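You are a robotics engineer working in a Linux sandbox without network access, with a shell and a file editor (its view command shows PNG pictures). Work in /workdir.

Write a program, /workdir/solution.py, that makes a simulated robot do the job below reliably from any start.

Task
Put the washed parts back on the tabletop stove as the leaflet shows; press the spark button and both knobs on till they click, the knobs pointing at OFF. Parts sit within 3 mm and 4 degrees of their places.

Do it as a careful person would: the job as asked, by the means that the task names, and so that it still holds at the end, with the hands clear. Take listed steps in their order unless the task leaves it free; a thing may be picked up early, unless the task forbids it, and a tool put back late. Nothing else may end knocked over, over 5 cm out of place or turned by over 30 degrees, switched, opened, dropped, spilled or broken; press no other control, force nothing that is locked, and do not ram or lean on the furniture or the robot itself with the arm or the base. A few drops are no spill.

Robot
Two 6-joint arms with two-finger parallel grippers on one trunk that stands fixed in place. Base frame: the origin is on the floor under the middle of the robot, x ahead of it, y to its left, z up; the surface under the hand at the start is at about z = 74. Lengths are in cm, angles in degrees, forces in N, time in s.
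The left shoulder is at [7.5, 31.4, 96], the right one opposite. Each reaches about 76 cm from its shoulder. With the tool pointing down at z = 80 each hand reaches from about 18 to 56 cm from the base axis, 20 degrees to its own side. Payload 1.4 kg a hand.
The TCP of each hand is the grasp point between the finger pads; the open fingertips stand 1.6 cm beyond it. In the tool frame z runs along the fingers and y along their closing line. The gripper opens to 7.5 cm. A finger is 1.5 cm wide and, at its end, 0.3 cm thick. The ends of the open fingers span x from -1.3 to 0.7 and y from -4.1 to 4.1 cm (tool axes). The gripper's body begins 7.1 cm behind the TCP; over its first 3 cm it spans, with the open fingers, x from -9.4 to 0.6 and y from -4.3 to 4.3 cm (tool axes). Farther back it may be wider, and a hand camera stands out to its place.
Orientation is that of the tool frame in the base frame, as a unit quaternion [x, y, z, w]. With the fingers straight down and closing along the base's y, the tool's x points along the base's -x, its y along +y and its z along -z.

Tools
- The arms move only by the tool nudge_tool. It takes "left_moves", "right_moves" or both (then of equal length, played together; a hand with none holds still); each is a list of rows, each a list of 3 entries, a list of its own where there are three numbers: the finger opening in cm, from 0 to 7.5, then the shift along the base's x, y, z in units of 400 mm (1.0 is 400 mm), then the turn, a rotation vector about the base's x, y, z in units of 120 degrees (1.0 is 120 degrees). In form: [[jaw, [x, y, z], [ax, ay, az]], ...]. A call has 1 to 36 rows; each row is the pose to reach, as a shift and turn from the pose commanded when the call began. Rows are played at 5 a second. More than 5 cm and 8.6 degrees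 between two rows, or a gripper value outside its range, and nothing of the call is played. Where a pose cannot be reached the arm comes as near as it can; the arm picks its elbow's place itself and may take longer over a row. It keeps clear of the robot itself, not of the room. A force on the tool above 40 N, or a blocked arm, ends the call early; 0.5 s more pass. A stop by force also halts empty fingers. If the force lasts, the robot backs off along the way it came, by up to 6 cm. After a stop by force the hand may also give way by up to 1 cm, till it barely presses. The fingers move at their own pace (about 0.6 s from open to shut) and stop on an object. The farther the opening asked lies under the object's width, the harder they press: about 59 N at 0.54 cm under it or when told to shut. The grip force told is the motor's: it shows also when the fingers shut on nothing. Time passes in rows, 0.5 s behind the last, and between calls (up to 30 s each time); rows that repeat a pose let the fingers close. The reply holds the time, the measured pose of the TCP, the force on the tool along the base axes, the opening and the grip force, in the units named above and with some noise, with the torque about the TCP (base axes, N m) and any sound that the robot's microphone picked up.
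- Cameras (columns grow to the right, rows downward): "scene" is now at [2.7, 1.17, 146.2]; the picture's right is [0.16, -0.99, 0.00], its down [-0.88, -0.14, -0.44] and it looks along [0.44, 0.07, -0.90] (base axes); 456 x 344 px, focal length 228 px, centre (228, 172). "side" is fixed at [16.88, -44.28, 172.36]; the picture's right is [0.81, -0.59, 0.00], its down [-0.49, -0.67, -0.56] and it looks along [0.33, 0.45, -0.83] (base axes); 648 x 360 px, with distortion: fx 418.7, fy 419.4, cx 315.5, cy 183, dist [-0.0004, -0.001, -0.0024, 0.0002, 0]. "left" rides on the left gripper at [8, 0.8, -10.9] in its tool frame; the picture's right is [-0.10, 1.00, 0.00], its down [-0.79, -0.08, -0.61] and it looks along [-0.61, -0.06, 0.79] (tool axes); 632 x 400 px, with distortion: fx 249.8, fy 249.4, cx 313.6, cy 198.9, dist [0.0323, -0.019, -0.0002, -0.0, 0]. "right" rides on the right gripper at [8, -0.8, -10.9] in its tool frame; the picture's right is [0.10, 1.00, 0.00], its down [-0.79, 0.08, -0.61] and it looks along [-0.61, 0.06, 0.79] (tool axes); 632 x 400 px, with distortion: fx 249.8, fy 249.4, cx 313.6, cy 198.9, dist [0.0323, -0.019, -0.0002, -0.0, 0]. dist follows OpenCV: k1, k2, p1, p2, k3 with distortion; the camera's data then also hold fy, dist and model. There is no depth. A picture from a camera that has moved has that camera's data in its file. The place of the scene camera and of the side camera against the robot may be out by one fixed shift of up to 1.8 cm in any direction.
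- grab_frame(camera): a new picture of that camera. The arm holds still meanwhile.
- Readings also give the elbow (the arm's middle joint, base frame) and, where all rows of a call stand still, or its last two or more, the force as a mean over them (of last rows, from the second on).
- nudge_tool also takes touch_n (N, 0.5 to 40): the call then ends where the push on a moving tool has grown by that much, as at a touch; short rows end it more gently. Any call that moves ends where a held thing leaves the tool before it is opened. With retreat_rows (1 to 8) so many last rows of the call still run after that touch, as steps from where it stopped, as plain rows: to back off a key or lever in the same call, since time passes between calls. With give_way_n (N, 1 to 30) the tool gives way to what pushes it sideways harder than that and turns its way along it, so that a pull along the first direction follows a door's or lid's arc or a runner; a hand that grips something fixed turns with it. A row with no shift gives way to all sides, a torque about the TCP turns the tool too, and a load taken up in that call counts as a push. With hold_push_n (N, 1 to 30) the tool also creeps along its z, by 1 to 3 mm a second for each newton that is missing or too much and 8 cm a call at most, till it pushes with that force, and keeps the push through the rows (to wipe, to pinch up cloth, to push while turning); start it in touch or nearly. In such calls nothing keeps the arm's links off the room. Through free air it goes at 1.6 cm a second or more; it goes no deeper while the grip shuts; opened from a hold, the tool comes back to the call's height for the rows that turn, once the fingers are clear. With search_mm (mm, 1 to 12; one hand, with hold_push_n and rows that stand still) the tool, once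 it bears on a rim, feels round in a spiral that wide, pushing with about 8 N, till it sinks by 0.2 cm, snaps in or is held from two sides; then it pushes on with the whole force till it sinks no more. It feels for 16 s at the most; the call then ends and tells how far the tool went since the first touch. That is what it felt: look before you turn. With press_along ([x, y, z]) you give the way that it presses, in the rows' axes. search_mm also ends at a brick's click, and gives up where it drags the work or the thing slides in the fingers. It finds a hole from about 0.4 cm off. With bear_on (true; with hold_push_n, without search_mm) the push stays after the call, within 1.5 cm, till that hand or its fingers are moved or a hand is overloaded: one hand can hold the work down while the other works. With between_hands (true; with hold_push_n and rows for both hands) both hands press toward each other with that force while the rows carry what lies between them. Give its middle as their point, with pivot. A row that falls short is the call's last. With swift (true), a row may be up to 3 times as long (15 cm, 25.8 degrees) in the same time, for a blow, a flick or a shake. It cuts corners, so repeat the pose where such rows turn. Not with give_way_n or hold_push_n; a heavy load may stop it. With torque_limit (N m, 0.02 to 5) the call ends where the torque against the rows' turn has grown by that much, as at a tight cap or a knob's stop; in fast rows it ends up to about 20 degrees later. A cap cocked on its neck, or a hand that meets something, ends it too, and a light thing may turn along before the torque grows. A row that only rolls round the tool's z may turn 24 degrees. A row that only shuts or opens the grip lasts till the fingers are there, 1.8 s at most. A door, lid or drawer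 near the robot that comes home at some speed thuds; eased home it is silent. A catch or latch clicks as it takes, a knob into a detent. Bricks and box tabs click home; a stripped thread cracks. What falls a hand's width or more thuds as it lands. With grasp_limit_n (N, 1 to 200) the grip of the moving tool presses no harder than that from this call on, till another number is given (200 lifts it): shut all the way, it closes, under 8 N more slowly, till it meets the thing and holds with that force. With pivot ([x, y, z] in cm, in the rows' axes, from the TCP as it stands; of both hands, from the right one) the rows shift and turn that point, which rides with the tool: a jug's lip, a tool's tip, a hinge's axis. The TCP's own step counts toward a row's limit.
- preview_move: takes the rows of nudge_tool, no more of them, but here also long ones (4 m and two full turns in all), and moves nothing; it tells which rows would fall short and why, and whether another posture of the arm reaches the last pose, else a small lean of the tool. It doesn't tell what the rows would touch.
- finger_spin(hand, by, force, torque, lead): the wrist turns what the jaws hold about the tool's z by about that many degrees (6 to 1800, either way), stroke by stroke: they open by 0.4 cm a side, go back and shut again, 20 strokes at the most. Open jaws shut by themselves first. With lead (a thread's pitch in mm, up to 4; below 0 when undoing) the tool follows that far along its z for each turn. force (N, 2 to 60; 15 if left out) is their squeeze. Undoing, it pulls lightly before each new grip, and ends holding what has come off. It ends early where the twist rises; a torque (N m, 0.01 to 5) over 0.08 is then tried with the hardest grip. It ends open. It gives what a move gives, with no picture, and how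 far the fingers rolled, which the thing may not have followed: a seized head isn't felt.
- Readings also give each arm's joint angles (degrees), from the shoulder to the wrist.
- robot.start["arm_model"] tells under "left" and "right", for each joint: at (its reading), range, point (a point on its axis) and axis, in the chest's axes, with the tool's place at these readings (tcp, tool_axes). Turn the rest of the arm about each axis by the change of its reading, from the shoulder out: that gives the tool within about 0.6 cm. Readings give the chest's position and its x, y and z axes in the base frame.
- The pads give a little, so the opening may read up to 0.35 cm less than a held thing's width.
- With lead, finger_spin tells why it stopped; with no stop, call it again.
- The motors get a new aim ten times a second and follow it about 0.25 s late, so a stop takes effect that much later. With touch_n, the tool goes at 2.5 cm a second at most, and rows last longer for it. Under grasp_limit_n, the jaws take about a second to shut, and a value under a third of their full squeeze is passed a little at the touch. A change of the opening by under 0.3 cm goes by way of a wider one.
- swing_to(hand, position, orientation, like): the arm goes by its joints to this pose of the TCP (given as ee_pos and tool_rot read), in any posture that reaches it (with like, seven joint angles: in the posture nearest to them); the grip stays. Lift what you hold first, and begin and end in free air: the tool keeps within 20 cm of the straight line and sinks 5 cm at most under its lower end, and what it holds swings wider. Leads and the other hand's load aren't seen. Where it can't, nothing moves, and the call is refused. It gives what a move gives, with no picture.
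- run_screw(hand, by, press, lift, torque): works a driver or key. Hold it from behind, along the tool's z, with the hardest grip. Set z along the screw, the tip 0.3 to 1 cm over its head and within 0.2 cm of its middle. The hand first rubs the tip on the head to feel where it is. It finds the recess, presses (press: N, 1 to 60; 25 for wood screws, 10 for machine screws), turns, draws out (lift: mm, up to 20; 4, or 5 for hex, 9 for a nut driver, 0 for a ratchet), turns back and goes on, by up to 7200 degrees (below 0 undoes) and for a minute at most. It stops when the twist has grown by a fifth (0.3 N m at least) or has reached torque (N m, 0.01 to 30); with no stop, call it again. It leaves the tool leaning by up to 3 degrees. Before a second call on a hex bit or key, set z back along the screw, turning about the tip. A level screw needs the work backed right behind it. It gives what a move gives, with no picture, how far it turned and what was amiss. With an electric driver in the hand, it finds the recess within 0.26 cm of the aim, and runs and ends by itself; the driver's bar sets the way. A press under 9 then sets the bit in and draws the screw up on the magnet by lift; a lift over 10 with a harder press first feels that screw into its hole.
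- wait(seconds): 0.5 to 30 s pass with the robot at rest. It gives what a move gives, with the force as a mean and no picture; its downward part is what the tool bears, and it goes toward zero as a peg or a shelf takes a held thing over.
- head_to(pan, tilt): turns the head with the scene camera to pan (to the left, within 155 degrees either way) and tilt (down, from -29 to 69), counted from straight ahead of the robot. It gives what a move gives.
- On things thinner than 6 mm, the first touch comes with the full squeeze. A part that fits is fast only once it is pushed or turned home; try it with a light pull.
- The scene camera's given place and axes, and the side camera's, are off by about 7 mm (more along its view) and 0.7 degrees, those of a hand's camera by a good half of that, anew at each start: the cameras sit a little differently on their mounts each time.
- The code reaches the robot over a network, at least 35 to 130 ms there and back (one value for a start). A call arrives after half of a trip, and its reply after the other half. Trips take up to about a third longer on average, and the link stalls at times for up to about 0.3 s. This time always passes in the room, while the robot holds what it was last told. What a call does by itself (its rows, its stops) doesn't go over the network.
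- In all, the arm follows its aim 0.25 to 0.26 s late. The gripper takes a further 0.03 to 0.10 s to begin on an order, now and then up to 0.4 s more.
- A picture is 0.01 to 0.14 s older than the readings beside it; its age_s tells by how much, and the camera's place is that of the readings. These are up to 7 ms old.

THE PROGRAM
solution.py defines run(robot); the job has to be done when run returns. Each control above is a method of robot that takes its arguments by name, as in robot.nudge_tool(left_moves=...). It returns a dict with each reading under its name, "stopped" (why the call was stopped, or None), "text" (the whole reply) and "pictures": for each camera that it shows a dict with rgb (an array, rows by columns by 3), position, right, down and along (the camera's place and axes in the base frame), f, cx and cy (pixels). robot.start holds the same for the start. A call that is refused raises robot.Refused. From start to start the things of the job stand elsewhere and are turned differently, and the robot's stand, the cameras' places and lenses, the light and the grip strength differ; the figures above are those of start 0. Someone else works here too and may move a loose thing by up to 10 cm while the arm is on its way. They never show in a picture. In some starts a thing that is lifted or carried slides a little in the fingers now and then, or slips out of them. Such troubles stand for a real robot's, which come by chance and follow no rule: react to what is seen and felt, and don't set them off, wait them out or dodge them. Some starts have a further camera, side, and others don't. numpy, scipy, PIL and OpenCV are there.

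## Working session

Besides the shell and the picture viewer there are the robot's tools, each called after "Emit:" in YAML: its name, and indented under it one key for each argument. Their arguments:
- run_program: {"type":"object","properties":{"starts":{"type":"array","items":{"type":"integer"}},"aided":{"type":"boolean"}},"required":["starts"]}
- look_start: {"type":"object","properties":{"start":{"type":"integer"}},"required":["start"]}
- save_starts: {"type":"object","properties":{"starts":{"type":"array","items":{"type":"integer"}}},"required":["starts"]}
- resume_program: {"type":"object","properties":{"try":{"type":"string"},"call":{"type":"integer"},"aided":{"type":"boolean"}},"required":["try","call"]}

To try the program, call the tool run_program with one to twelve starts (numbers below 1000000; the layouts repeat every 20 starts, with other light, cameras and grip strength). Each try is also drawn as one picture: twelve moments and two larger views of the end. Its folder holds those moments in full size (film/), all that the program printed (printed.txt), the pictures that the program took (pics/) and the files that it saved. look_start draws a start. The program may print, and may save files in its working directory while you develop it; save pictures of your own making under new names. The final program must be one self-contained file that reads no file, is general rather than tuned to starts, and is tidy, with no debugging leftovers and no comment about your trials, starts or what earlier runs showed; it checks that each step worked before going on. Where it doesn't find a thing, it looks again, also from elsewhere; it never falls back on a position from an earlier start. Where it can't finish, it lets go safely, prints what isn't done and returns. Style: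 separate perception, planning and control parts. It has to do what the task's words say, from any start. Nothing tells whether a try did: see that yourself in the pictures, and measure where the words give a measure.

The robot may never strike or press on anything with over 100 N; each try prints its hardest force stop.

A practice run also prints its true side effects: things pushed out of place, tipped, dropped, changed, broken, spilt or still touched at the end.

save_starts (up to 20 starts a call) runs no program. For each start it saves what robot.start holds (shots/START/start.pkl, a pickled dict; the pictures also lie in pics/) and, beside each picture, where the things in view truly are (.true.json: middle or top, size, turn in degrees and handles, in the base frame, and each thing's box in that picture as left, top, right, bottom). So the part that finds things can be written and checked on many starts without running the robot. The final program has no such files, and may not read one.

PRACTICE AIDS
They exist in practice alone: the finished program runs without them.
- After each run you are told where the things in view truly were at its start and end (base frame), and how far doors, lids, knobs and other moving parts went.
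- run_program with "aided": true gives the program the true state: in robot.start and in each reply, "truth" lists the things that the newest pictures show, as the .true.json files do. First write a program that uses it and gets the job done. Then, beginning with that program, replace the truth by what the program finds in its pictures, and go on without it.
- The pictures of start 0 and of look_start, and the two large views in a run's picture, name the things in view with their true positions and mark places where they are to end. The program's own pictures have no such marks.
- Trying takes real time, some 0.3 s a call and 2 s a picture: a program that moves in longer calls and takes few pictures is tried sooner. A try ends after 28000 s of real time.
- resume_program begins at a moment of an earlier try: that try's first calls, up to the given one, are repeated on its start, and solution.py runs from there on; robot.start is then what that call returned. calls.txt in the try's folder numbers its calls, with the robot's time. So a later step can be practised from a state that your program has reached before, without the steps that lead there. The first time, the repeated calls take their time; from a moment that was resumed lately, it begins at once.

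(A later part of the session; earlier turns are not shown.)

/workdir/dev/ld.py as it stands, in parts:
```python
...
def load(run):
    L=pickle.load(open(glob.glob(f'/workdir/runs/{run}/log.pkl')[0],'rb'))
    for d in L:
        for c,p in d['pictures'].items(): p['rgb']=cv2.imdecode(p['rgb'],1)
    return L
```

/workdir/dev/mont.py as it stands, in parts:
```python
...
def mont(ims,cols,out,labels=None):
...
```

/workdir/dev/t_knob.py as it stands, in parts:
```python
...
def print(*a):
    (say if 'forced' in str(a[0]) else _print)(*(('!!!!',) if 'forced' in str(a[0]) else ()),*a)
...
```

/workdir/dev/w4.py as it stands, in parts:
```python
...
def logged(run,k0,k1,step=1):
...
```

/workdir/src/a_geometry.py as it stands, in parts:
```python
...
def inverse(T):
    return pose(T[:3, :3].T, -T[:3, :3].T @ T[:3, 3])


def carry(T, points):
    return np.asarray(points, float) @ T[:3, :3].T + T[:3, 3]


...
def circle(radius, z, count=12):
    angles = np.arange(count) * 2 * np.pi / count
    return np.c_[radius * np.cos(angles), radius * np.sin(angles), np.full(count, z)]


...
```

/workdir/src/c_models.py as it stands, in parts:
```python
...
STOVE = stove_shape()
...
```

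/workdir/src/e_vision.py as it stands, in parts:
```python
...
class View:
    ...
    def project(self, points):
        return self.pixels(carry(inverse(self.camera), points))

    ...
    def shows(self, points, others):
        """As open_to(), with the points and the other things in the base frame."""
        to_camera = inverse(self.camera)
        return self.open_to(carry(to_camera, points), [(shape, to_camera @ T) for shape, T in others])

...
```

```bash
cd /workdir && cat src/e_vision.py; cat dev/rec.py; cat dev/w4.py dev/plan0.py
```

```text
# ======================================================================================
# Perception: pictures, and fitting shapes to their edges
# ======================================================================================

class View:
    """A picture with its lens, the camera's best known pose and what hides things in it."""

    def __init__(self, picture):
        self.picture, self.rgb = picture, picture['rgb']
        self.height, self.width = self.rgb.shape[:2]
        self.focal = np.array([picture['f'], picture.get('fy', picture['f'])])
        self.centre = np.array([picture['cx'], picture['cy']])
        self.distortion = np.array(picture.get('dist', np.zeros(5)), float)
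        axes = np.c_[picture['right'], picture['down'], picture['along']]
        self.stated = pose(Rotation.from_matrix(axes).as_matrix(), picture['position'])
        self.camera = self.stated
        self.screens = []    # (shape, pose in the camera's frame): the gripper

    @cached_property
    def light(self):
        """The picture in linear light, in which blur leaves an edge in its place."""
        return (255 * np.linspace(0, 1, 256) ** 2.2).astype(np.float32)[self.rgb]

    def greenness(self):
        """The same view in grey, light where green outweighs red."""
        red, green, _ = cv2.split(cv2.GaussianBlur(self.rgb.astype(np.float32), (0, 0), 0.6))
        grey = np.clip(120 + 500 * (green - red) / (green + red + 40), 90, 160).astype(np.uint8)
        view = View({**self.picture, 'rgb': np.dstack([grey] * 3)})
        view.camera, view.screens = self.camera, self.screens
        return view

    def pixels(self, points):
        """Pixels of points given in the camera's frame."""
        xy = points[..., :2] / np.maximum(points[..., 2:], 0.5)
        k1, k2, p1, p2, _ = self.distortion
        x, y = xy[..., 0], xy[..., 1]
        r2 = np.minimum(x * x + y * y, 2.6)
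        gain = 1 + r2 * (k1 + k2 * r2)
        bent = np.stack([x * gain + 2 * p1 * x * y + p2 * (r2 + 2 * x * x),
                         y * gain + 2 * p2 * x * y + p1 * (r2 + 2 * y * y)], -1)
        return bent * self.focal + self.centre

    def project(self, points):
        return self.pixels(carry(inverse(self.camera), points))

    def inside(self, pixels, border=3):
        return ((pixels > border) & (pixels < [self.width - 1 - border, self.height - 1 - border])).all(-1)

    def sample(self, pixels):
        maps = pixels.astype(np.float32).reshape(len(pixels), -1, 2)
        values = cv2.remap(self.light, maps, None, cv2.INTER_CUBIC, borderMode=cv2.BORDER_REPLICATE)
        return np.maximum(values, 0).reshape(pixels.shape[:-1] + (3,))

    def open_to(self, points, others=()):
        """Which points (camera frame) are in the picture and hidden by nothing."""
        free = self.inside(self.pixels(points)) & (points[:, 2] > 1)
        for shape, T in [*self.screens, *others]:
            if free.any():
                back = inverse(T)
                free[free] = ~shape.blocks(carry(back, points[free]), back[:3, 3])
        return free

    def shows(self, points, others):
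        """As open_to(), with the points and the other things in the base frame."""
        to_camera = inverse(self.camera)
        return self.open_to(carry(to_camera, points), [(shape, to_camera @ T) for shape, T in others])

    def tints(self, points):
        """The colours, from 0 to 1, at these points (base frame)."""
        return (self.sample(self.project(points)) / 255) ** (1 / 2.2)

    def colour(self, points, others=()):
        """The median colour at these points; not a number if most of them are hidden."""
        free = self.shows(points, others)
        return np.median(self.tints(points[free]), axis=0) + 0.03 if free.mean() >= 0.4 else np.full(3, np.nan)

    def edges_of(self, shape, T, others=()):
        """Visible edges of a shape at pose T in the camera's frame."""
        edges = shape.facing(inverse(T)[:3, 3])
        return edges.only(self.open_to(carry(T, edges.points), others))

    def trace(self, edges, T):
        """Pixels of edge points, outward normals there, and pixels of edge for each point."""
        points = carry(T, edges.points)
        pixels = self.pixels(points)
        along = (self.pixels(points + 0.01 * edges.tangent @ T[:3, :3].T) - pixels) / 0.01
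        out = self.pixels(points + 0.01 * edges.outward @ T[:3, :3].T) - pixels
        normal = unit(along)[:, ::-1] * [1, -1]
        normal *= np.where((normal * out).sum(1) < 0, -1, 1)[:, None]
        return pixels, normal, np.linalg.norm(along, axis=1) * edges.length

    def contrast(self, pixels, normal, tone, offsets):
        """Edge strength at evenly spaced offsets along the normals: absolute and relative."""
        step = offsets[1] - offsets[0]
        half = max(1, round(0.7 / step))
        wide = np.r_[offsets[0] + step * np.arange(-half, 0), offsets,
                     offsets[-1] + step * np.arange(1, half + 1)]
        line = pixels[:, None] + wide[:, None] * normal[:, None]
        aside = 1.2 * (normal[:, ::-1] * [1, -1])[:, None]
        colour = (self.sample(line) + self.sample(line + aside) + self.sample(line - aside)) / 3
        change = (colour[:, 2 * half:] - colour[:, :-2 * half]) / (2 * half * step)
        grey = change.mean(2)
        hue = change - grey[..., None]
        strength = np.sqrt(np.where(grey * tone[:, None] > 0, 0.25 * grey, grey) ** 2 + 2 * dot(hue, hue))
        return strength, strength / (2.2 * (colour[:, half:-half].mean(2) + 3.5))

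    def match(self, pixels, normal, tone, reach):
        """Offset of the picture's edge from each point along its normal, and its clarity.

        A slope that goes on for 3 pixels on both sides is the border of a shadow and doesn't count.
        """
        step = 0.5 if reach < 5 else 1.0
        far, wide = round(3 / step), np.arange(-reach - 3, reach + 3 + step / 2, step)
        strength, relative = self.contrast(pixels, normal, tone, wide)
        offsets = wide[far:-far]
        far_before, before, here, after, far_after = (strength[:, far + i:len(wide) - far + i]
                                                      for i in (-far, -1, 0, 1, far))
        sharpness = np.clip((0.7 - np.minimum(far_before, far_after) / (here + 1e-6)) / 0.3, 0, 1)
        clarity = np.where((here >= before) & (here > after), sharpness * clearness(relative[:, far:-far]), 0)
        merit = clarity * here ** 0.3 * np.exp(-0.7 * (offsets / reach) ** 2)
        at = np.arange(len(pixels)), merit.argmax(1)
        bend = np.minimum(before[at] - 2 * here[at] + after[at], -1e-6)
        fine = np.clip(0.5 * (before[at] - after[at]) / bend, -0.5, 0.5)
        return offsets[at[1]] + step * fine, clarity[at]

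    @cached_property
    def edge_map(self):
        """For each pixel: its edge as a doubled angle, scaled by clearness, and the grey slope."""
        smooth = cv2.GaussianBlur(self.rgb.astype(np.float32), (0, 0), 1.2)
        gx, gy = (cv2.Sobel(smooth, -1, *order) / 8 for order in ((1, 0), (0, 1)))
        grey_x, grey_y = gx.mean(2), gy.mean(2)
        gx, gy = (np.dstack([grey, 1.4 * (g - grey[..., None])]) for g, grey in ((gx, grey_x), (gy, grey_y)))
        doubled = np.dstack([dot(gx, gx) - dot(gy, gy), 2 * dot(gx, gy)])
        relative = np.linalg.norm(doubled, axis=2) ** 0.5 / (smooth.mean(2) + 30)
        return np.dstack([unit(doubled) * clearness(1.3 * relative)[..., None], grey_x, grey_y]).astype(np.float32)

    def agreement(self, pixels, normal, tone):
        """From 0 to 1: how well the picture bears out edges at these pixels (trials x points)."""
        found = cv2.remap(self.edge_map, pixels.astype(np.float32), None, cv2.INTER_NEAREST)
        nx, ny = normal.T.astype(np.float32)
        aligned = np.maximum(found[..., 0] * (nx * nx - ny * ny) + found[..., 1] * (2 * nx * ny), 0)
        return np.where((found[..., 2] * nx + found[..., 3] * ny) * tone > 0, 0.2 * aligned, aligned)

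    def find_mark(self, T, mark, others=()):
        """The middle of a printed mark (x, y, half sizes) on the plane z = 0 of frame T."""
        x, y, half_x, half_y = mark
        xs, ys = np.meshgrid(x + np.linspace(-half_x, half_x, 24), y + np.linspace(-half_y, half_y, 56),
                             indexing='ij')
        grid = carry(T, np.stack([xs, ys, np.zeros_like(xs)], -1))
        if not self.open_to(grid[[0, 12, -1]][:, [0, 14, 28, 42, -1]].reshape(-1, 3), others).all():
            return None
        patch = self.sample(self.pixels(grid))[..., 1]
        paper = np.linspace(patch[:2].mean(0), patch[-2:].mean(0), 24)
        ink = np.clip(1 - patch / (paper + 1), 0, 1)
        if ink.max() < 0.22 or ink[:, [0, -1]].max() > 0.35 * ink.max():
            return None
        ink = np.clip(ink - 0.1 * ink.max(), 0, None)
        return self.pixels((grid * ink[..., None]).sum((0, 1)) / ink.sum())


def clearness(relative):
    """From 0 for grain to 1 for a plain edge."""
    return relative ** 2 / (relative ** 2 + 0.03 ** 2)


@dataclass
class Fit:
    pose: np.ndarray          # of the shape, in the base frame
    covariance: np.ndarray    # of that pose, as for displaced()
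    information: np.ndarray   # what the picture alone tells about it
    support: float            # share of the visible edges that the picture bears out
    seen: float               # pixels of visible edge


def fit_pose(view, bodies, guess, sigma, reaches=(6, 4, 2.5, 2, 2), others=(), start=None):
    """Fit rigidly joined bodies [(shape, pose in the joint frame)] to the picture.

    `guess` is the expected pose of the joint frame, `sigma` its spread (or covariance), and
    `others` are further (shape, pose) in the base frame that may stand in the way.
    """
    prior = np.linalg.inv(sigma) if np.ndim(sigma) == 2 else np.diag(np.asarray(sigma) ** -2.0)
    to_camera = inverse(view.camera)
    screens = [(shape, to_camera @ T) for shape, T in others]
    T = guess if start is None else start
    information, support, seen = np.zeros((6, 6)), 0.0, 0.0
    for reach in reaches:
        rows = measure_edges(view, bodies, to_camera @ T, screens, reach)
        if rows is None:
            return Fit(T, np.linalg.inv(prior), np.zeros((6, 6)), 0.0, 0.0)
        points, normal, target, weight, clarity = rows
        for _ in range(3):
            world = carry(T, points)
            pixels = view.project(world)
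            miss = ((target - pixels) * normal).sum(1)
            slope = np.stack([((view.project(world + 0.01 * axis) - pixels) * normal).sum(1) / 0.01
                              for axis in np.eye(3)], 1)
            J = np.c_[np.cross(world - T[:3, 3], slope), slope]
            inlier = 1 / (1 + (miss / max(0.6, 0.35 * reach)) ** 2) ** 2
            w = weight * clarity * inlier / 0.5 ** 2
            information = J.T @ (J * w[:, None])
            T = displaced(T, np.linalg.solve(information + prior,
                                             J.T @ (w * miss) - prior @ displacement(T, guess)))
        seen = 8 * weight.sum()
        support = (weight * clarity / (1 + (miss / 1.2) ** 4)).sum() / weight.sum()
    return Fit(T, np.linalg.inv(information + prior), information, float(support), float(seen))


def measure_edges(view, bodies, T, screens, reach):
    """Where the picture shows the bodies' edges and marks; T and screens in the camera's frame."""
    placed = [(shape, T @ local) for shape, local in bodies]
    rows = []
    for i, (shape, local) in enumerate(bodies):
        others = placed[:i] + placed[i + 1:] + screens
        edges = view.edges_of(shape, placed[i][1], others)
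        if len(edges.points):
            pixels, normal, extent = view.trace(edges, placed[i][1])
            offset, clarity = view.match(pixels, normal, edges.tone, reach)
            rows.append((carry(local, edges.points), normal, pixels + offset[:, None] * normal,
                         edges.weight * np.minimum(extent / 8, 1), clarity))
        for mark in shape.marks if reach < 5 else ():
            found = view.find_mark(placed[i][1], mark, others)
            if found is not None:
                rows.append((carry(local, [[*mark[:2], 0]] * 2), np.eye(2), np.array([found] * 2),
                             np.full(2, 3.0), np.ones(2)))
    return [np.concatenate(column) for column in zip(*rows)] if rows else None


def outline_of(view, bodies, T, others, count):
    """Some visible edge points of bodies at T: in their joint frame, with normals and tones."""
    to_camera = inverse(view.camera)
    placed = [(shape, to_camera @ T @ local) for shape, local in bodies]
    screens = [(shape, to_camera @ where) for shape, where in others]
    rows = []
    for i, (shape, local) in enumerate(bodies):
        edges = view.edges_of(shape, placed[i][1], placed[:i] + placed[i + 1:] + screens)
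        _, normal, extent = view.trace(edges, placed[i][1])
        rows.append((carry(local, edges.points), normal, edges.tone, edges.weight * extent))
    points, normal, tone, weight = (np.concatenate(column) for column in zip(*rows))
    if weight.sum() < 12:
        return None
    chosen = np.searchsorted(np.cumsum(weight), (np.arange(count) + 0.5) / count * weight.sum())
    return points[chosen], normal[chosen], tone[chosen]


def search_pose(view, bodies, guess, sigma, others=(), tries=3):
    """Like fit_pose(), for a guess that may be out by many pixels."""
    covariance = sigma if np.ndim(sigma) == 2 else np.diag(np.asarray(sigma) ** 2)
    outline = outline_of(view, bodies, guess, others, 120)
    if outline is None:
        return fit_pose(view, bodies, guess, covariance, others=others)
    points, normal, tone = outline
    random = np.random.default_rng(0)
    root, to_camera = np.linalg.cholesky(covariance), inverse(view.camera)

    def rate(draws):
        steps = draws @ root.T
        turns = to_camera[:3, :3] @ Rotation.from_rotvec(steps[:, :3]).as_matrix() @ guess[:3, :3]
        seen = points @ turns.transpose(0, 2, 1) + carry(to_camera, guess[:3, 3] + steps[:, 3:])[:, None]
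        pixels = view.pixels(seen.astype(np.float32))
        return view.agreement(pixels, normal, tone).mean(1) - 0.004 * dot(draws, draws), pixels

    draws = 1.3 * random.normal(size=(3000, 6))
    for width in (0.4, 0.15):
        best = draws[np.argsort(-rate(draws)[0])[:30]]
        draws = np.vstack([best, np.repeat(best, 40, 0) + width * random.normal(size=(1200, 6))])
    merit, pixels = rate(draws)
    fits = []
    while len(fits) < tries and merit.max() > 0 and not any(fit.support > 0.85 for fit in fits):
        i = merit.argmax()
        merit[np.linalg.norm(pixels - pixels[i], axis=2).mean(1) < 3] = 0
        fits.append(fit_pose(view, bodies, guess, covariance, (6, 4, 2.5, 2, 2), others,
                             displaced(guess, root @ draws[i])))
    fits.append(fit_pose(view, bodies, guess, covariance, others=others))
    return max(fits, key=lambda fit: fit.support * min(fit.seen / 30, 1))


import pickle,time,traceback,builtins
OUT=open('dev.txt','w',buffering=1)
def say(*a): builtins.print(*a,file=OUT)
def print(*a): builtins.print('[%d]'%len(REC.log),*a); say('!!!!',*a)
class Rec:
    def __init__(s,r):
        s.r=r; s.start=r.start; s.Refused=r.Refused; s.log=[]; s.seen=None; s.add('start',{},r.start)
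    def add(s,name,kw,rep):
        d=dict(rep); d['tag']=name; d['kw']=kw
        d['pictures']={c:{k:(cv2.imencode('.png',v)[1] if k=='rgb' else v) for k,v in p.items()} for c,p in (rep.get('pictures') or {}).items()}
        s.log.append(d); s.last=rep; s.t=rep.get('t',getattr(s,'t',0))
        if name=='grab_frame': s.seen=rep.get('truth')
        if name=='nudge_tool':
            h='left' if 'left_moves' in kw else 'right'; g={k:v for k,v in kw.items() if 'moves' not in k}
            if g or rep['stopped'] or rep.get('heard'): say('   call',len(s.log)-1,h,g,'F',rep[h+'_wrist_force'],'w',rep[h+'_grip_width'],'stopped:',str(rep['stopped'])[:75],'heard',rep.get('heard'))
    def __getattr__(s,name):
        def f(**kw):
            t=time.time(); rep=getattr(s.r,name)(**kw); s.add(name,kw,rep); s.log[-1]['wall']=(t,time.time(),time.process_time()); return rep
        return f
    def save(s): pickle.dump(s.log,open('log.pkl','wb'))
def fmt(d): return '[%4.1f %4.1f %4.1f |%5.2f %5.2f %5.2f]'%(*np.degrees(d[:3]),*d[3:])
def spy(cls,name,show):
    f=getattr(cls,name) if cls else globals()[name]
    def g(*a,**k):
        st=show(*a,**k); next(st); r=f(*a,**k)
        try: st.send(r)
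        except StopIteration: pass
        return r
    if cls: setattr(cls,name,g)
    else: globals()[name]=g
_search=search_pose; FITS=[]
def search_pose(*a,**k):
    FITS.append(_search(*a,**k)); del FITS[:-3]; return FITS[-1]
def tru(part):
    c=[t for t in (REC.seen or []) if t['name']==part.kind.name]
    if not c: return ''
    t=min(c,key=lambda t:np.linalg.norm(np.array(t['centre'])-part.pose[:3,3])); return 'TRUE %s y%s t%s z%s'%(t['centre'][:2],t['yaw'],t['tilt'],t['foot_top_z'][0])
def _loc(hand,view,scene,*a,**k):
    t=hand.tool; r=yield; f=FITS[-1]
    REC.log[-1]['note']=dict(hand=hand.name,camera=view.camera,mount=hand.mount,width=hand.width,stove=scene.stove,boards=scene.boards,leaflets=scene.leaflets,fits=[],things=[(p.kind.name,p.pose,bool(p.place)) for p in scene.parts],tool=hand.tool,hold=hand.hold if hand.part else None)
    say('   pic %d t%.0f %s loc %.2f/%d'%(len(REC.log)-1,REC.t,hand.name[0],f.support,f.seen),fmt(displacement(hand.tool,t)),'' if r else 'DISAGREE' if f.seen>300 else 'no stove')
def _trk(scene,part,view,*a,**k):
    t=part.pose; c=part.covariance; FITS.clear(); r=yield; f,g=FITS[0],FITS[-1]
    REC.log[-1].get('note',{}).get('fits',[]).append((part.kind.name,t,c,a,part.pose,f.support,g.support,g.pose))
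    say('     trk %s %.2f,%.2f/%d'%(part.kind.name[-9:],f.support,g.support,f.seen),fmt(displacement(part.pose,t)),'at %.2f %.2f %.2f l%.1f y%.1f'%(*part.pose[:3,3],lean_of(part.pose),yaw_of(part.pose)),tru(part),'' if r else 'NOT THERE')
def _cal(hand,picture):
    t=hand.mount; r=yield
    say('   calib',hand.name,'sup %.2f'%FITS[-1].support,fmt(displacement(hand.mount,t)))
def _adm(scene,p):
    yield
    if p in scene.parts: say('     admit %s m%.2f at %.1f %.1f %.1f l%.0f'%(p.kind.name,p.merit,*p.pose[:3,3],lean_of(p.pose)),tru(p))
def _plan(scene,hands,part,place):
    m=yield
    say('==',place.name,m.hand.name,'cost %.1f lean %.0f'%(m.cost,180-lean_of(m.pick)),'twist %.0f'%yaw_of(m.turn),'from',part.pose[:3,3].round(1),'direct' if m.place else m.goal[:3,3].round(1))
def _drag(scene,hands,part):
    m=yield
    T=m.goal@m.grip; say('== RAKE',m.hand.name,m.stroke.round(1),'cost %.1f tilt %.0f lean %.0f pick %.0f slack %.2f'%(m.cost,lean_of(m.goal),180-lean_of(T),180-lean_of(m.pick),Posture(m.hand.name,m.hand.error.reading_for(T)).slack))
def _swung(hand,view,scene):
    r=yield
    say('     SWUNG?',r,[round(f.support,2) for f in FITS])
def _trav(d,hand,end):
    yield
    if stride(hand.tool,end)>0.9: say('   travel miss',fmt(displacement(hand.tool,end)),'slack %.2f'%Posture(hand.name,hand.error.reading).slack)
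def _mis(part,goal):
    r=yield
    say('     misfit %.2f %.2f %.1f'%r)
def _lose(s,part,pts,r):
    say('   LOSE',part.kind.name,part.pose[:3,3].round(1),r); yield
def _jaw(s,hand,o):
    yield
    say('   jaws',o,'->',hand.width)
spy(None,'plan_rake',_drag); spy(Hand,'find_swung',_swung); spy(Driver,'travel',_trav); spy(Hand,'locate',_loc); spy(Scene,'track',_trk); spy(Hand,'calibrate',_cal); spy(Scene,'admit',_adm); spy(None,'plan_move',_plan); spy(None,'misfit',_mis); spy(Lookout,'lose',_lose); spy(Driver,'set_jaws',_jaw)
_run=run
def run(robot):
    global REC
    REC=Rec(robot)
    try: _run(REC)
    except Exception: print(traceback.format_exc()[-500:])
    finally: REC.save()
"""propped search on logged pictures"""
exec(open('/workdir/dev/u3.py').read())
import time
def logged(run,k0,k1,step=1):
    L=pickle.load(open(f'runs/{run}/log.pkl','rb')); sc=Scene(); seed(sc,L[0]['truth'],False); TS=sc.stove; c=0
    for k,d in enumerate(L):
        n=d.get('note')
        if not n or n['hold'] is not None or not k0<=k<=k1: continue
        c+=1
        if (c-1)%step: continue
        p=dict(d['pictures'][n['hand']]); p['rgb']=cv2.imdecode(p['rgb'],1); v=View(p); v.camera=n['camera']; v.screens=[(gripper_shape(n['hand'],n['width']),inverse(n['mount']))]
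        sc=Scene(); sc.stove,sc.boards,sc.leaflets=n['stove'],n['boards'],n['leaflets']
        sc.parts=[Part(BYNAME[a],P,None,merit=1.4,place=PLACES[0] if pl else None) for a,P,pl in n['things'] if a in BYNAME]
        h=Hand(n['hand'],L[0],p); h.mount=n['mount']; tiles=Coverage(sc.stove).tiles
        q=sight_quality(h,Relief(sc.fixtures()),v.camera[None],tiles)[0]
        yield k,d,v,sc,tiles,q,TS@inverse(sc.stove)
def propped(view,kind,tiles,step=15,res=.5,n=4):
    offsets = grid(*(steps(-side / 2, side / 2, res) for side in Coverage.TILE), [0.0])
    slopes=np.radians(grid(*[steps(-45,45,step)]*2,[0.0])); a=np.linalg.norm(slopes,axis=1); slopes,a=slopes[a<.8],a[a<.8]
    B=pose(from_rotvec(slopes),tiles[:,None]+np.outer(np.maximum(kind.radius*np.sin(a),1.0)+.3,UP)).reshape(-1,4,4)
    scores=np.concatenate([scan(view,kind.foot or kind.shape,T,offsets) for T in B]); pts=(B[:,None,:3,3]+offsets).reshape(-1,3)
    for _ in range(n):
        i=scores.argmax(); yield scores[i],pose(B[i//len(offsets),:3,:3],pts[i])
        scores[np.linalg.norm(pts-pts[i],axis=1)<2]=0
CASES=[('031_start4',PAN,84,130),('031_start6',PAN,96,140),('031_start13',PAN,41,90),('031_start14',PAN,77,120),('031_start15',PAN,50,100),('031_start8',SUPPORT,406,450),('031_start11',SUPPORT,464,510),('031_start16',SUPPORT,480,525)]
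if __name__=='__main__':
  ims=[];lab=[]
  for run,kind,k0,k1 in [CASES[int(a)] for a in sys.argv[1:]]:
    m=0
    for k,d,v,sc,tiles,q,M in logged(run,k0,k1):
        t=[t for t in d['truth'] if t['name']==kind.name and (t['tilt']>6 or 75<t['foot_top_z'][0]<80)]
        if not t or q.max()<.15: continue
        c=carry(inverse(M),t[0]['centre'])
        if v.shows(c+circle(7,1),[(STOVE,sc.stove)]).mean()<.7: continue
        t0=time.time(); G=list(propped(v,kind,tiles[q>.15])); t1=time.time()-t0
        print(run,k,'dist %.0f'%np.linalg.norm(c-v.camera[:3,3]),'tilt',t[0]['tilt'],'tiles',(q>.15).sum(),'%.1fs'%t1)
        for s,T in G:
            others=sc.landmarks(); cov=kind.doubt(12,(.8,.8,1.0))
            f=search_pose(v,[(kind.foot or kind.shape,pose())],T,cov,others)
            P=list(fit_parts(v,kind,f.pose,cov.copy(),others))
            print('    %.2f l%.0f'%(s,lean_of(T)),(carry(T,[0,0,kind.height/2])-c).round(1),'fit %.2f l%.0f'%(f.support,lean_of(f.pose)),(carry(f.pose,[0,0,kind.height/2])-c).round(1),has_colour(v,kind,f.pose,others),[('m%.2f l%.0f'%(p.merit,lean_of(p.pose)),(carry(p.pose,[0,0,kind.height/2])-c).round(1)) for p in P])
        m+=1
        if m>=3: break
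exec(open('/workdir/dev/ba.py').read()); exec(open('/workdir/dev/aid.py').read())
import time,json
for n in map(int,sys.argv[1:] or range(20)):
    s=pickle.load(open(f'shots/{n}/start.pkl','rb')); T=json.load(open(f'shots/{n}/pics/000_scene.true.json'))['things']
    sc=Scene(); seed(sc,T); hands=[Hand(h,s,s['pictures'][h]) for h in HANDS]
    for h in hands: h.error.follow(pose(pointing(0),(25,48 if h.name=='left' else -48,100)))
    print('layout',n,len(sc.parts)); t=time.time(); line=[]
    for place in PLACES:
        ps=[p for p in sc.parts if p.kind is place.kind and not p.place]
        if not ps: line.append(place.name+' MISSING'); continue
        part=min(ps,key=lambda p:gap_between(p.pose,sc.goal(place))); txt=place.name.replace('burner ','').replace('left ','L').replace('right ','R')[:12]+':'
        for k in range(3):
            m=plan_move(sc,hands,part,place)
            if not np.isfinite(m.cost): txt+=' NONE'; part.place=place; part.pose=sc.goal(place); break
            h=m.hand; lean=lambda T:np.degrees(np.arccos(-T[2,2]))
            txt+=' %s%.0f/%.1f'%(h.name[0],lean(m.pick),m.cost)+('t%.0f'%yaw_of(m.turn) if part.kind is KNOB else '')
            try:
                h.width=part.kind.opening
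                route(sc,h,raised(m.pick,HOVER)); h.error.follow(h.error.reading_for(m.pick)); h.width=part.kind.width
                h.part=part; h.hold=inverse(m.grip); e=m.goal@m.grip
                route(sc,h,raised(e,HOVER))
            except Mishap: txt+=' NOROUTE'
            h.error.follow(h.error.reading_for(m.goal@m.grip)); h.part=None; part.pose=m.goal
            if m.place: part.place=place; break
            txt+='>(%.0f,%.0f,%.0f)'%tuple(m.goal[:3,3])
        line.append(txt)
    print('  '+' | '.join(line),'%.1fs'%(time.time()-t),flush=True)
```

```bash
cd /workdir && ls runs | grep -E '^03[1-4]' | tr '\n' ' '; echo; for d in runs/034_*; do awk -v d=$d '/knob z|button z/ && $NF>25 {print d, $0}' $d/printed.txt; done; cat dev/u3.py dev/aid.py; python - <<'E'
import pickle
import glob
L=pickle.load(open(sorted(glob.glob('/workdir/runs/034_*/log.pkl'))[0],'rb'))
print([t for t in L[0]['truth'] if 'knob' in t['name'] or 'button' in t['name']])
E
df -h /workdir | tail -1
```

```text
031_start11 031_start13 031_start14 031_start15 031_start16 031_start4 031_start6 031_start8 032_start11 032_start13 032_start14 032_start15 032_start16 032_start17 032_start6 032_start8 033_start1012 033_start1013 033_start1014 033_start1015 033_start1016 033_start1017 033_start1018 033_start1019 033_start1020 033_start1021 033_start1022 033_start1023 034_start1015 034_start20 034_start21 034_start22 034_start23 034_start24 
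runs/034_start1015 [94] knob z84 [33.4, 32.9, 76.0] 180
runs/034_start1015 [303] knob z84 [34.3, -13.7, 76.0] 180
runs/034_start20 [367] knob z87 [30.9, 17.9, 82.4] 90
runs/034_start21 [257] button z83 [30.4, -2.4, 75.1] 86
runs/034_start22 [91] knob z84 [11.5, 12.8, 5.8] 134
runs/034_start23 [62] knob z84 [32.9, 41.9, 75.9] 129
runs/034_start23 [304] button z86 [39.1, 16.2, 81.7] 88
"""samples of discs either way up, from aided dev logs"""
exec(open('/workdir/dev/ba.py').read()); exec(open('/workdir/dev/aid.py').read())
def samples(runs,far=30):
    for run in runs:
        L=pickle.load(open(f'runs/{run}/log.pkl','rb')); sc=Scene(); seed(sc,L[0]['truth'],False); TS=sc.stove
        for k,d in enumerate(L):
            n=d.get('note')
            if not n or not d.get('truth'): continue
            v=None
            for t in d['truth']:
                kind=BYNAME.get(t['name'])
                if not kind or not kind.reverse or 12<t['tilt']<168: continue
                if min(abs(t['foot_top_z'][0]-z) for z in (74,74.6,80.6))>.15: continue
                up=t['tilt']<90; T=n['stove']@inverse(TS)@upright(*t['centre'][:2],t['centre'][2]-kind.height/2)
                ray=T[:3,3]-n['camera'][:3,3]; dist=np.linalg.norm(ray)
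                if dist>far: continue
                if v is None:
                    p=dict(d['pictures'][n['hand']]); p['rgb']=cv2.imdecode(p['rgb'],1); v=View(p); v.camera=n['camera']; v.screens=[(gripper_shape(n['hand'],n['width']),inverse(n['mount']))]
                others=[(STOVE,n['stove'])]+[(BYNAME[a.replace('upturned ','')].shape,P) for a,P,_ in n['things'] if kind.name not in a]
                C=inverse(v.camera)
                if v.open_to(carry(C@T,circle(kind.radius,kind.height)),[(s,C@P) for s,P in others]).mean()<.8: continue
                yield dict(run=run,k=k,kind=kind,up=up,T=T,view=v,others=others,dist=dist,elev=np.degrees(np.arcsin(-ray[2]/dist)),tilt=min(t['tilt'],180-t['tilt']),tracked=any(kind.name in f[0] for f in n['fits']))
def crop(s,size=160,gamma=.6):
    v=s['view']; u=v.project(s['T'][:3,3]+[0,0,.7]); h=250*4.2/carry(inverse(v.camera),s['T'][:3,3])[2]
    M=np.array([[-2*h/size,0,u[0]+h],[0,-2*h/size,u[1]+h]])
    return cv2.warpAffine((255*(v.rgb[...,::-1]/255)**gamma).astype('u1'),M,(size,size),flags=cv2.INTER_CUBIC|cv2.WARP_INVERSE_MAP)
BYNAME={k.name:k for k in KINDS}
def true_pose(t,boards=()):
    k=BYNAME[t['name']]; c=np.array(t['centre'],float); R=turn(2,t['yaw']+90+(45 if k is SUPPORT else 0))
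    if t['tilt'] and boards:
        B=min(boards,key=lambda B:np.linalg.norm(B[:3,3]-c)); l=carry(inverse(B),c)[:2]; i=np.argmax(np.abs(l)-BOARD_HALF)
        out=B[:3,i]*np.sign(l[i]); R=from_rotvec(np.radians(t['tilt'])*np.cross(UP,out))@R
        return pose(R,c-R[:,2]*k.height/2)
    return pose(R,(c[0],c[1],t['foot_top_z'][0]))
def seed(sc,T,parts=True):
    st=[t for t in T if 'tabletop' in t['name']][0]
    sc.stove=upright(*st['centre'][:2],STOVE_TOP,st['yaw']+90)@upright(-.65,0,0)
    sc.boards=[upright(*t['centre'][:2],BOARD_TOP,t['yaw']+90) for t in T if 'board' in t['name']]
    sc.leaflets=[upright(sc.stove[0,3]+27,sc.stove[1,3],TABLE)@pose(turn(1,-59.5))@upright(15,0,0)]
    if parts: sc.parts=[Part(BYNAME[t['name']],true_pose(t,sc.boards),BYNAME[t['name']].doubt(1+t['tilt']/3,(.2,.2,.1))) for t in T if t['name'] in BYNAME]
[{'name': 'stove knob', 'centre': [33.1, 36.7, 76.0], 'size': [3.8, 3.8, 2.8], 'yaw': 137.0, 'tilt': 0, 'foot_top_z': [74.6, 77.4]}, {'name': 'stove knob', 'centre': [27.9, -19.1, 75.9], 'size': [3.8, 3.8, 2.8], 'yaw': 14.0, 'tilt': 16, 'foot_top_z': [73.9, 77.8]}, {'name': 'spark button', 'centre': [36.5, -20.8, 75.6], 'size': [2.2, 2.2, 2.0], 'yaw': -16.0, 'tilt': 0, 'foot_top_z': [74.6, 76.6]}]
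/dev/vda        252G  8.4G   73G  11% /
```

```bash
cd /workdir && cat > dev/x1.py <<'E'
"""views of tipped knobs and buttons in aided dev logs"""
exec(open('/workdir/dev/w4.py').read().split('def propped')[0])
sys.path.insert(0,'/workdir/dev'); from mont import mont
def tipped(run,name,k0,k1,far=32,least=25):
    for k,d,v,sc,tiles,q,M in logged(run,k0,k1):
        for t in d['truth']:
            if t['name']!=name or t['tilt']<least: continue
            c=carry(inverse(M),t['centre'])
            if np.linalg.norm(c-v.camera[:3,3])>far or v.shows(c+circle(1.5,0),[(STOVE,sc.stove)]).mean()<.8: continue
            yield k,v,sc,tiles[q>.15],c,t
def crop_at(v,c,half=3.5,size=180,gamma=.7):
    u=v.project(c); h=250*half/carry(inverse(v.camera),c)[2]
    M=np.array([[-2*h/size,0,u[0]+h],[0,-2*h/size,u[1]+h]])
    return cv2.warpAffine((255*(v.rgb[...,::-1]/255)**gamma).astype('u1'),M,(size,size),flags=cv2.INTER_CUBIC|cv2.WARP_INVERSE_MAP),M
if __name__=='__main__':
    ims=[];lab=[]
    for run,name,k0 in [('034_start1015','stove knob',90),('034_start1015','stove knob',300),('034_start20','stove knob',364),('034_start23','stove knob',60),('034_start21','spark button',255),('034_start23','spark button',302)]:
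        S=list(tipped(run,name,k0,k0+40))[:7]
        for k,v,sc,tiles,c,t in S+S[-1:]*(7-len(S)):
            ims.append(crop_at(v,c)[0]); lab.append('%s %d t%d'%(run[9:],k,t['tilt']))
    mont(ims,7,'/workdir/v/a.png',lab)
E
OMP_NUM_THREADS=1 python dev/x1.py
```

```text
(no output)
```

View /workdir/v/a.png

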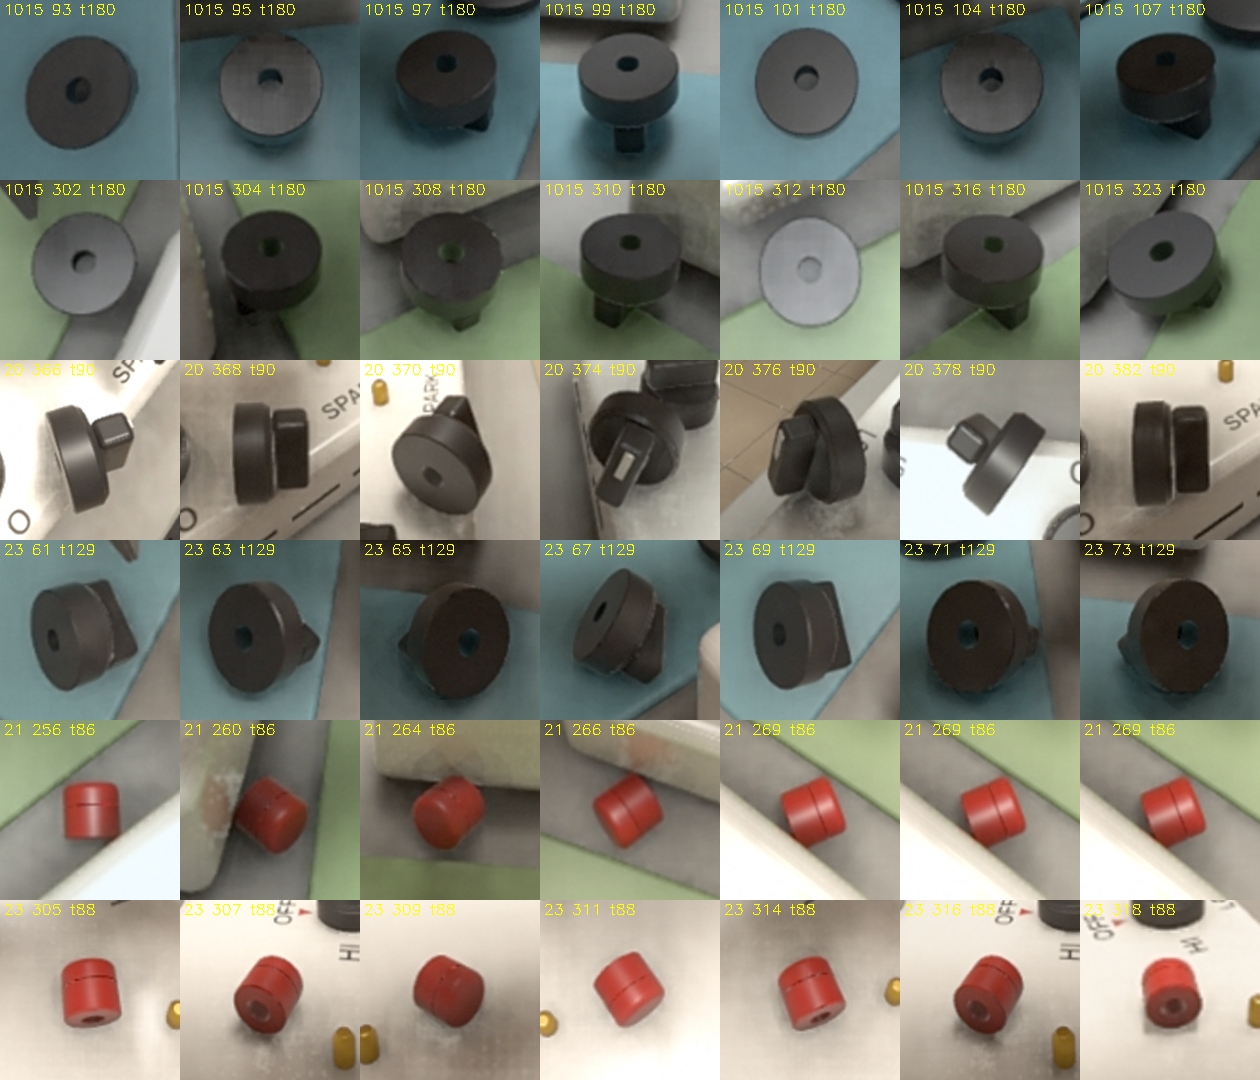

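```bash
cd /workdir && cat dev/ed.py && grep -n "reverse\|upturned\|upended\|TOPPLING" src/*.py | cut -c1-170 && python - <<'E'
exec(open('dev/ed.py').read())
f='b_shapes'
E
```

```text
def sub(f,a,b):
    s=open(f).read(); assert s.count(a)==1,(f,a,s.count(a)); open(f,'w').write(s.replace(a,b))
def cut(f,a,b,new):
    s=open(f).read(); i=s.index(a); j=s.index(b,i); open(f,'w').write(s[:i]+new+s[j:])
src/b_shapes.py:138:    def upended(self, height):
src/c_models.py:186:    reverse: object = None    # of a disc: the kind that it is when it lies the other way up
src/c_models.py:187:    upturned: bool = False
src/c_models.py:189:    def add_reverse(self, paint, tips):
src/c_models.py:190:        self.reverse = replace(self, name=f'upturned {self.name}', shape=self.shape.upended(self.height),
src/c_models.py:191:                               paint=paint, tips=tips, reverse=self, upturned=True)
src/c_models.py:195:        return self.reverse if self.upturned else self
src/c_models.py:216:        for tilt in (*range(-45 if self.upturned else -20, 45, 5), 45, 47.5, 50, 52.5, 55, 60, 65):
src/c_models.py:257:LARGE_HEAD.add_reverse(Paint(GREY, (0.7, 2.13), rough=(1.05, 0), smooth=(1.9, 0)), (0.85, 1.1, 1.35))
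src/c_models.py:258:SMALL_HEAD.add_reverse(Paint(GREY, (0.7, 2.13), rough=(0.75, 0), smooth=(1.4, 0)), (0.85, 1.1, 1.35))
src/c_models.py:259:LARGE_RING.add_reverse(Paint(BRASS, (2.35, 1.3), smooth=(2.65, 90)), LARGE_RING.tips)
src/c_models.py:260:SMALL_RING.add_reverse(Paint(BRASS, (1.75, 1.3), smooth=(2.02, 90)), SMALL_RING.tips)
src/c_models.py:261:LARGE_CAP.add_reverse(Paint(GREY, (2.4, 0.84), 0.72, rough=(1.9, 0)), (0.25, 0.4))
src/c_models.py:262:SMALL_CAP.add_reverse(Paint(GREY, (1.75, 0.84), 0.72, rough=(1.25, 0)), (0.25, 0.4))
src/f2_search.py:184:    for kind in [*kinds, *(kind.reverse for kind in kinds if kind.reverse and kind in scene.fallen)]:
src/g_planning.py:9:TOPPLING_TURNS = (115, 120, 125)    # by which a disc is turned before it is let fall over
src/g_planning.py:118:    """As stances(), for standing an upturned disc on its edge so that it falls over onto its foot.
src/g_planning.py:124:    for spot, yaw, angle in product(spots, range(-120, 121, 10), TOPPLING_TURNS):
src/g_planning.py:130:            + weakness[:, None] + np.resize(max(TOPPLING_TURNS) - np.array(TOPPLING_TURNS), len(frames)) / 5)
src/g_planning.py:139:    drops = [toppling_stances(scene, hand, relief, part) if kind.upturned else stances(hand, relief, kind, goal, 22)
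src/g_planning.py:141:    best = replace(best_move(hands, part, picks, drops), place=None if kind.upturned else place)
src/i_job.py:128:        if kind.upturned:    # it is taken with the camera straight above, which tells its height poorly
src/i_job.py:331:        for hand in reversed(self.driver.hands):
```

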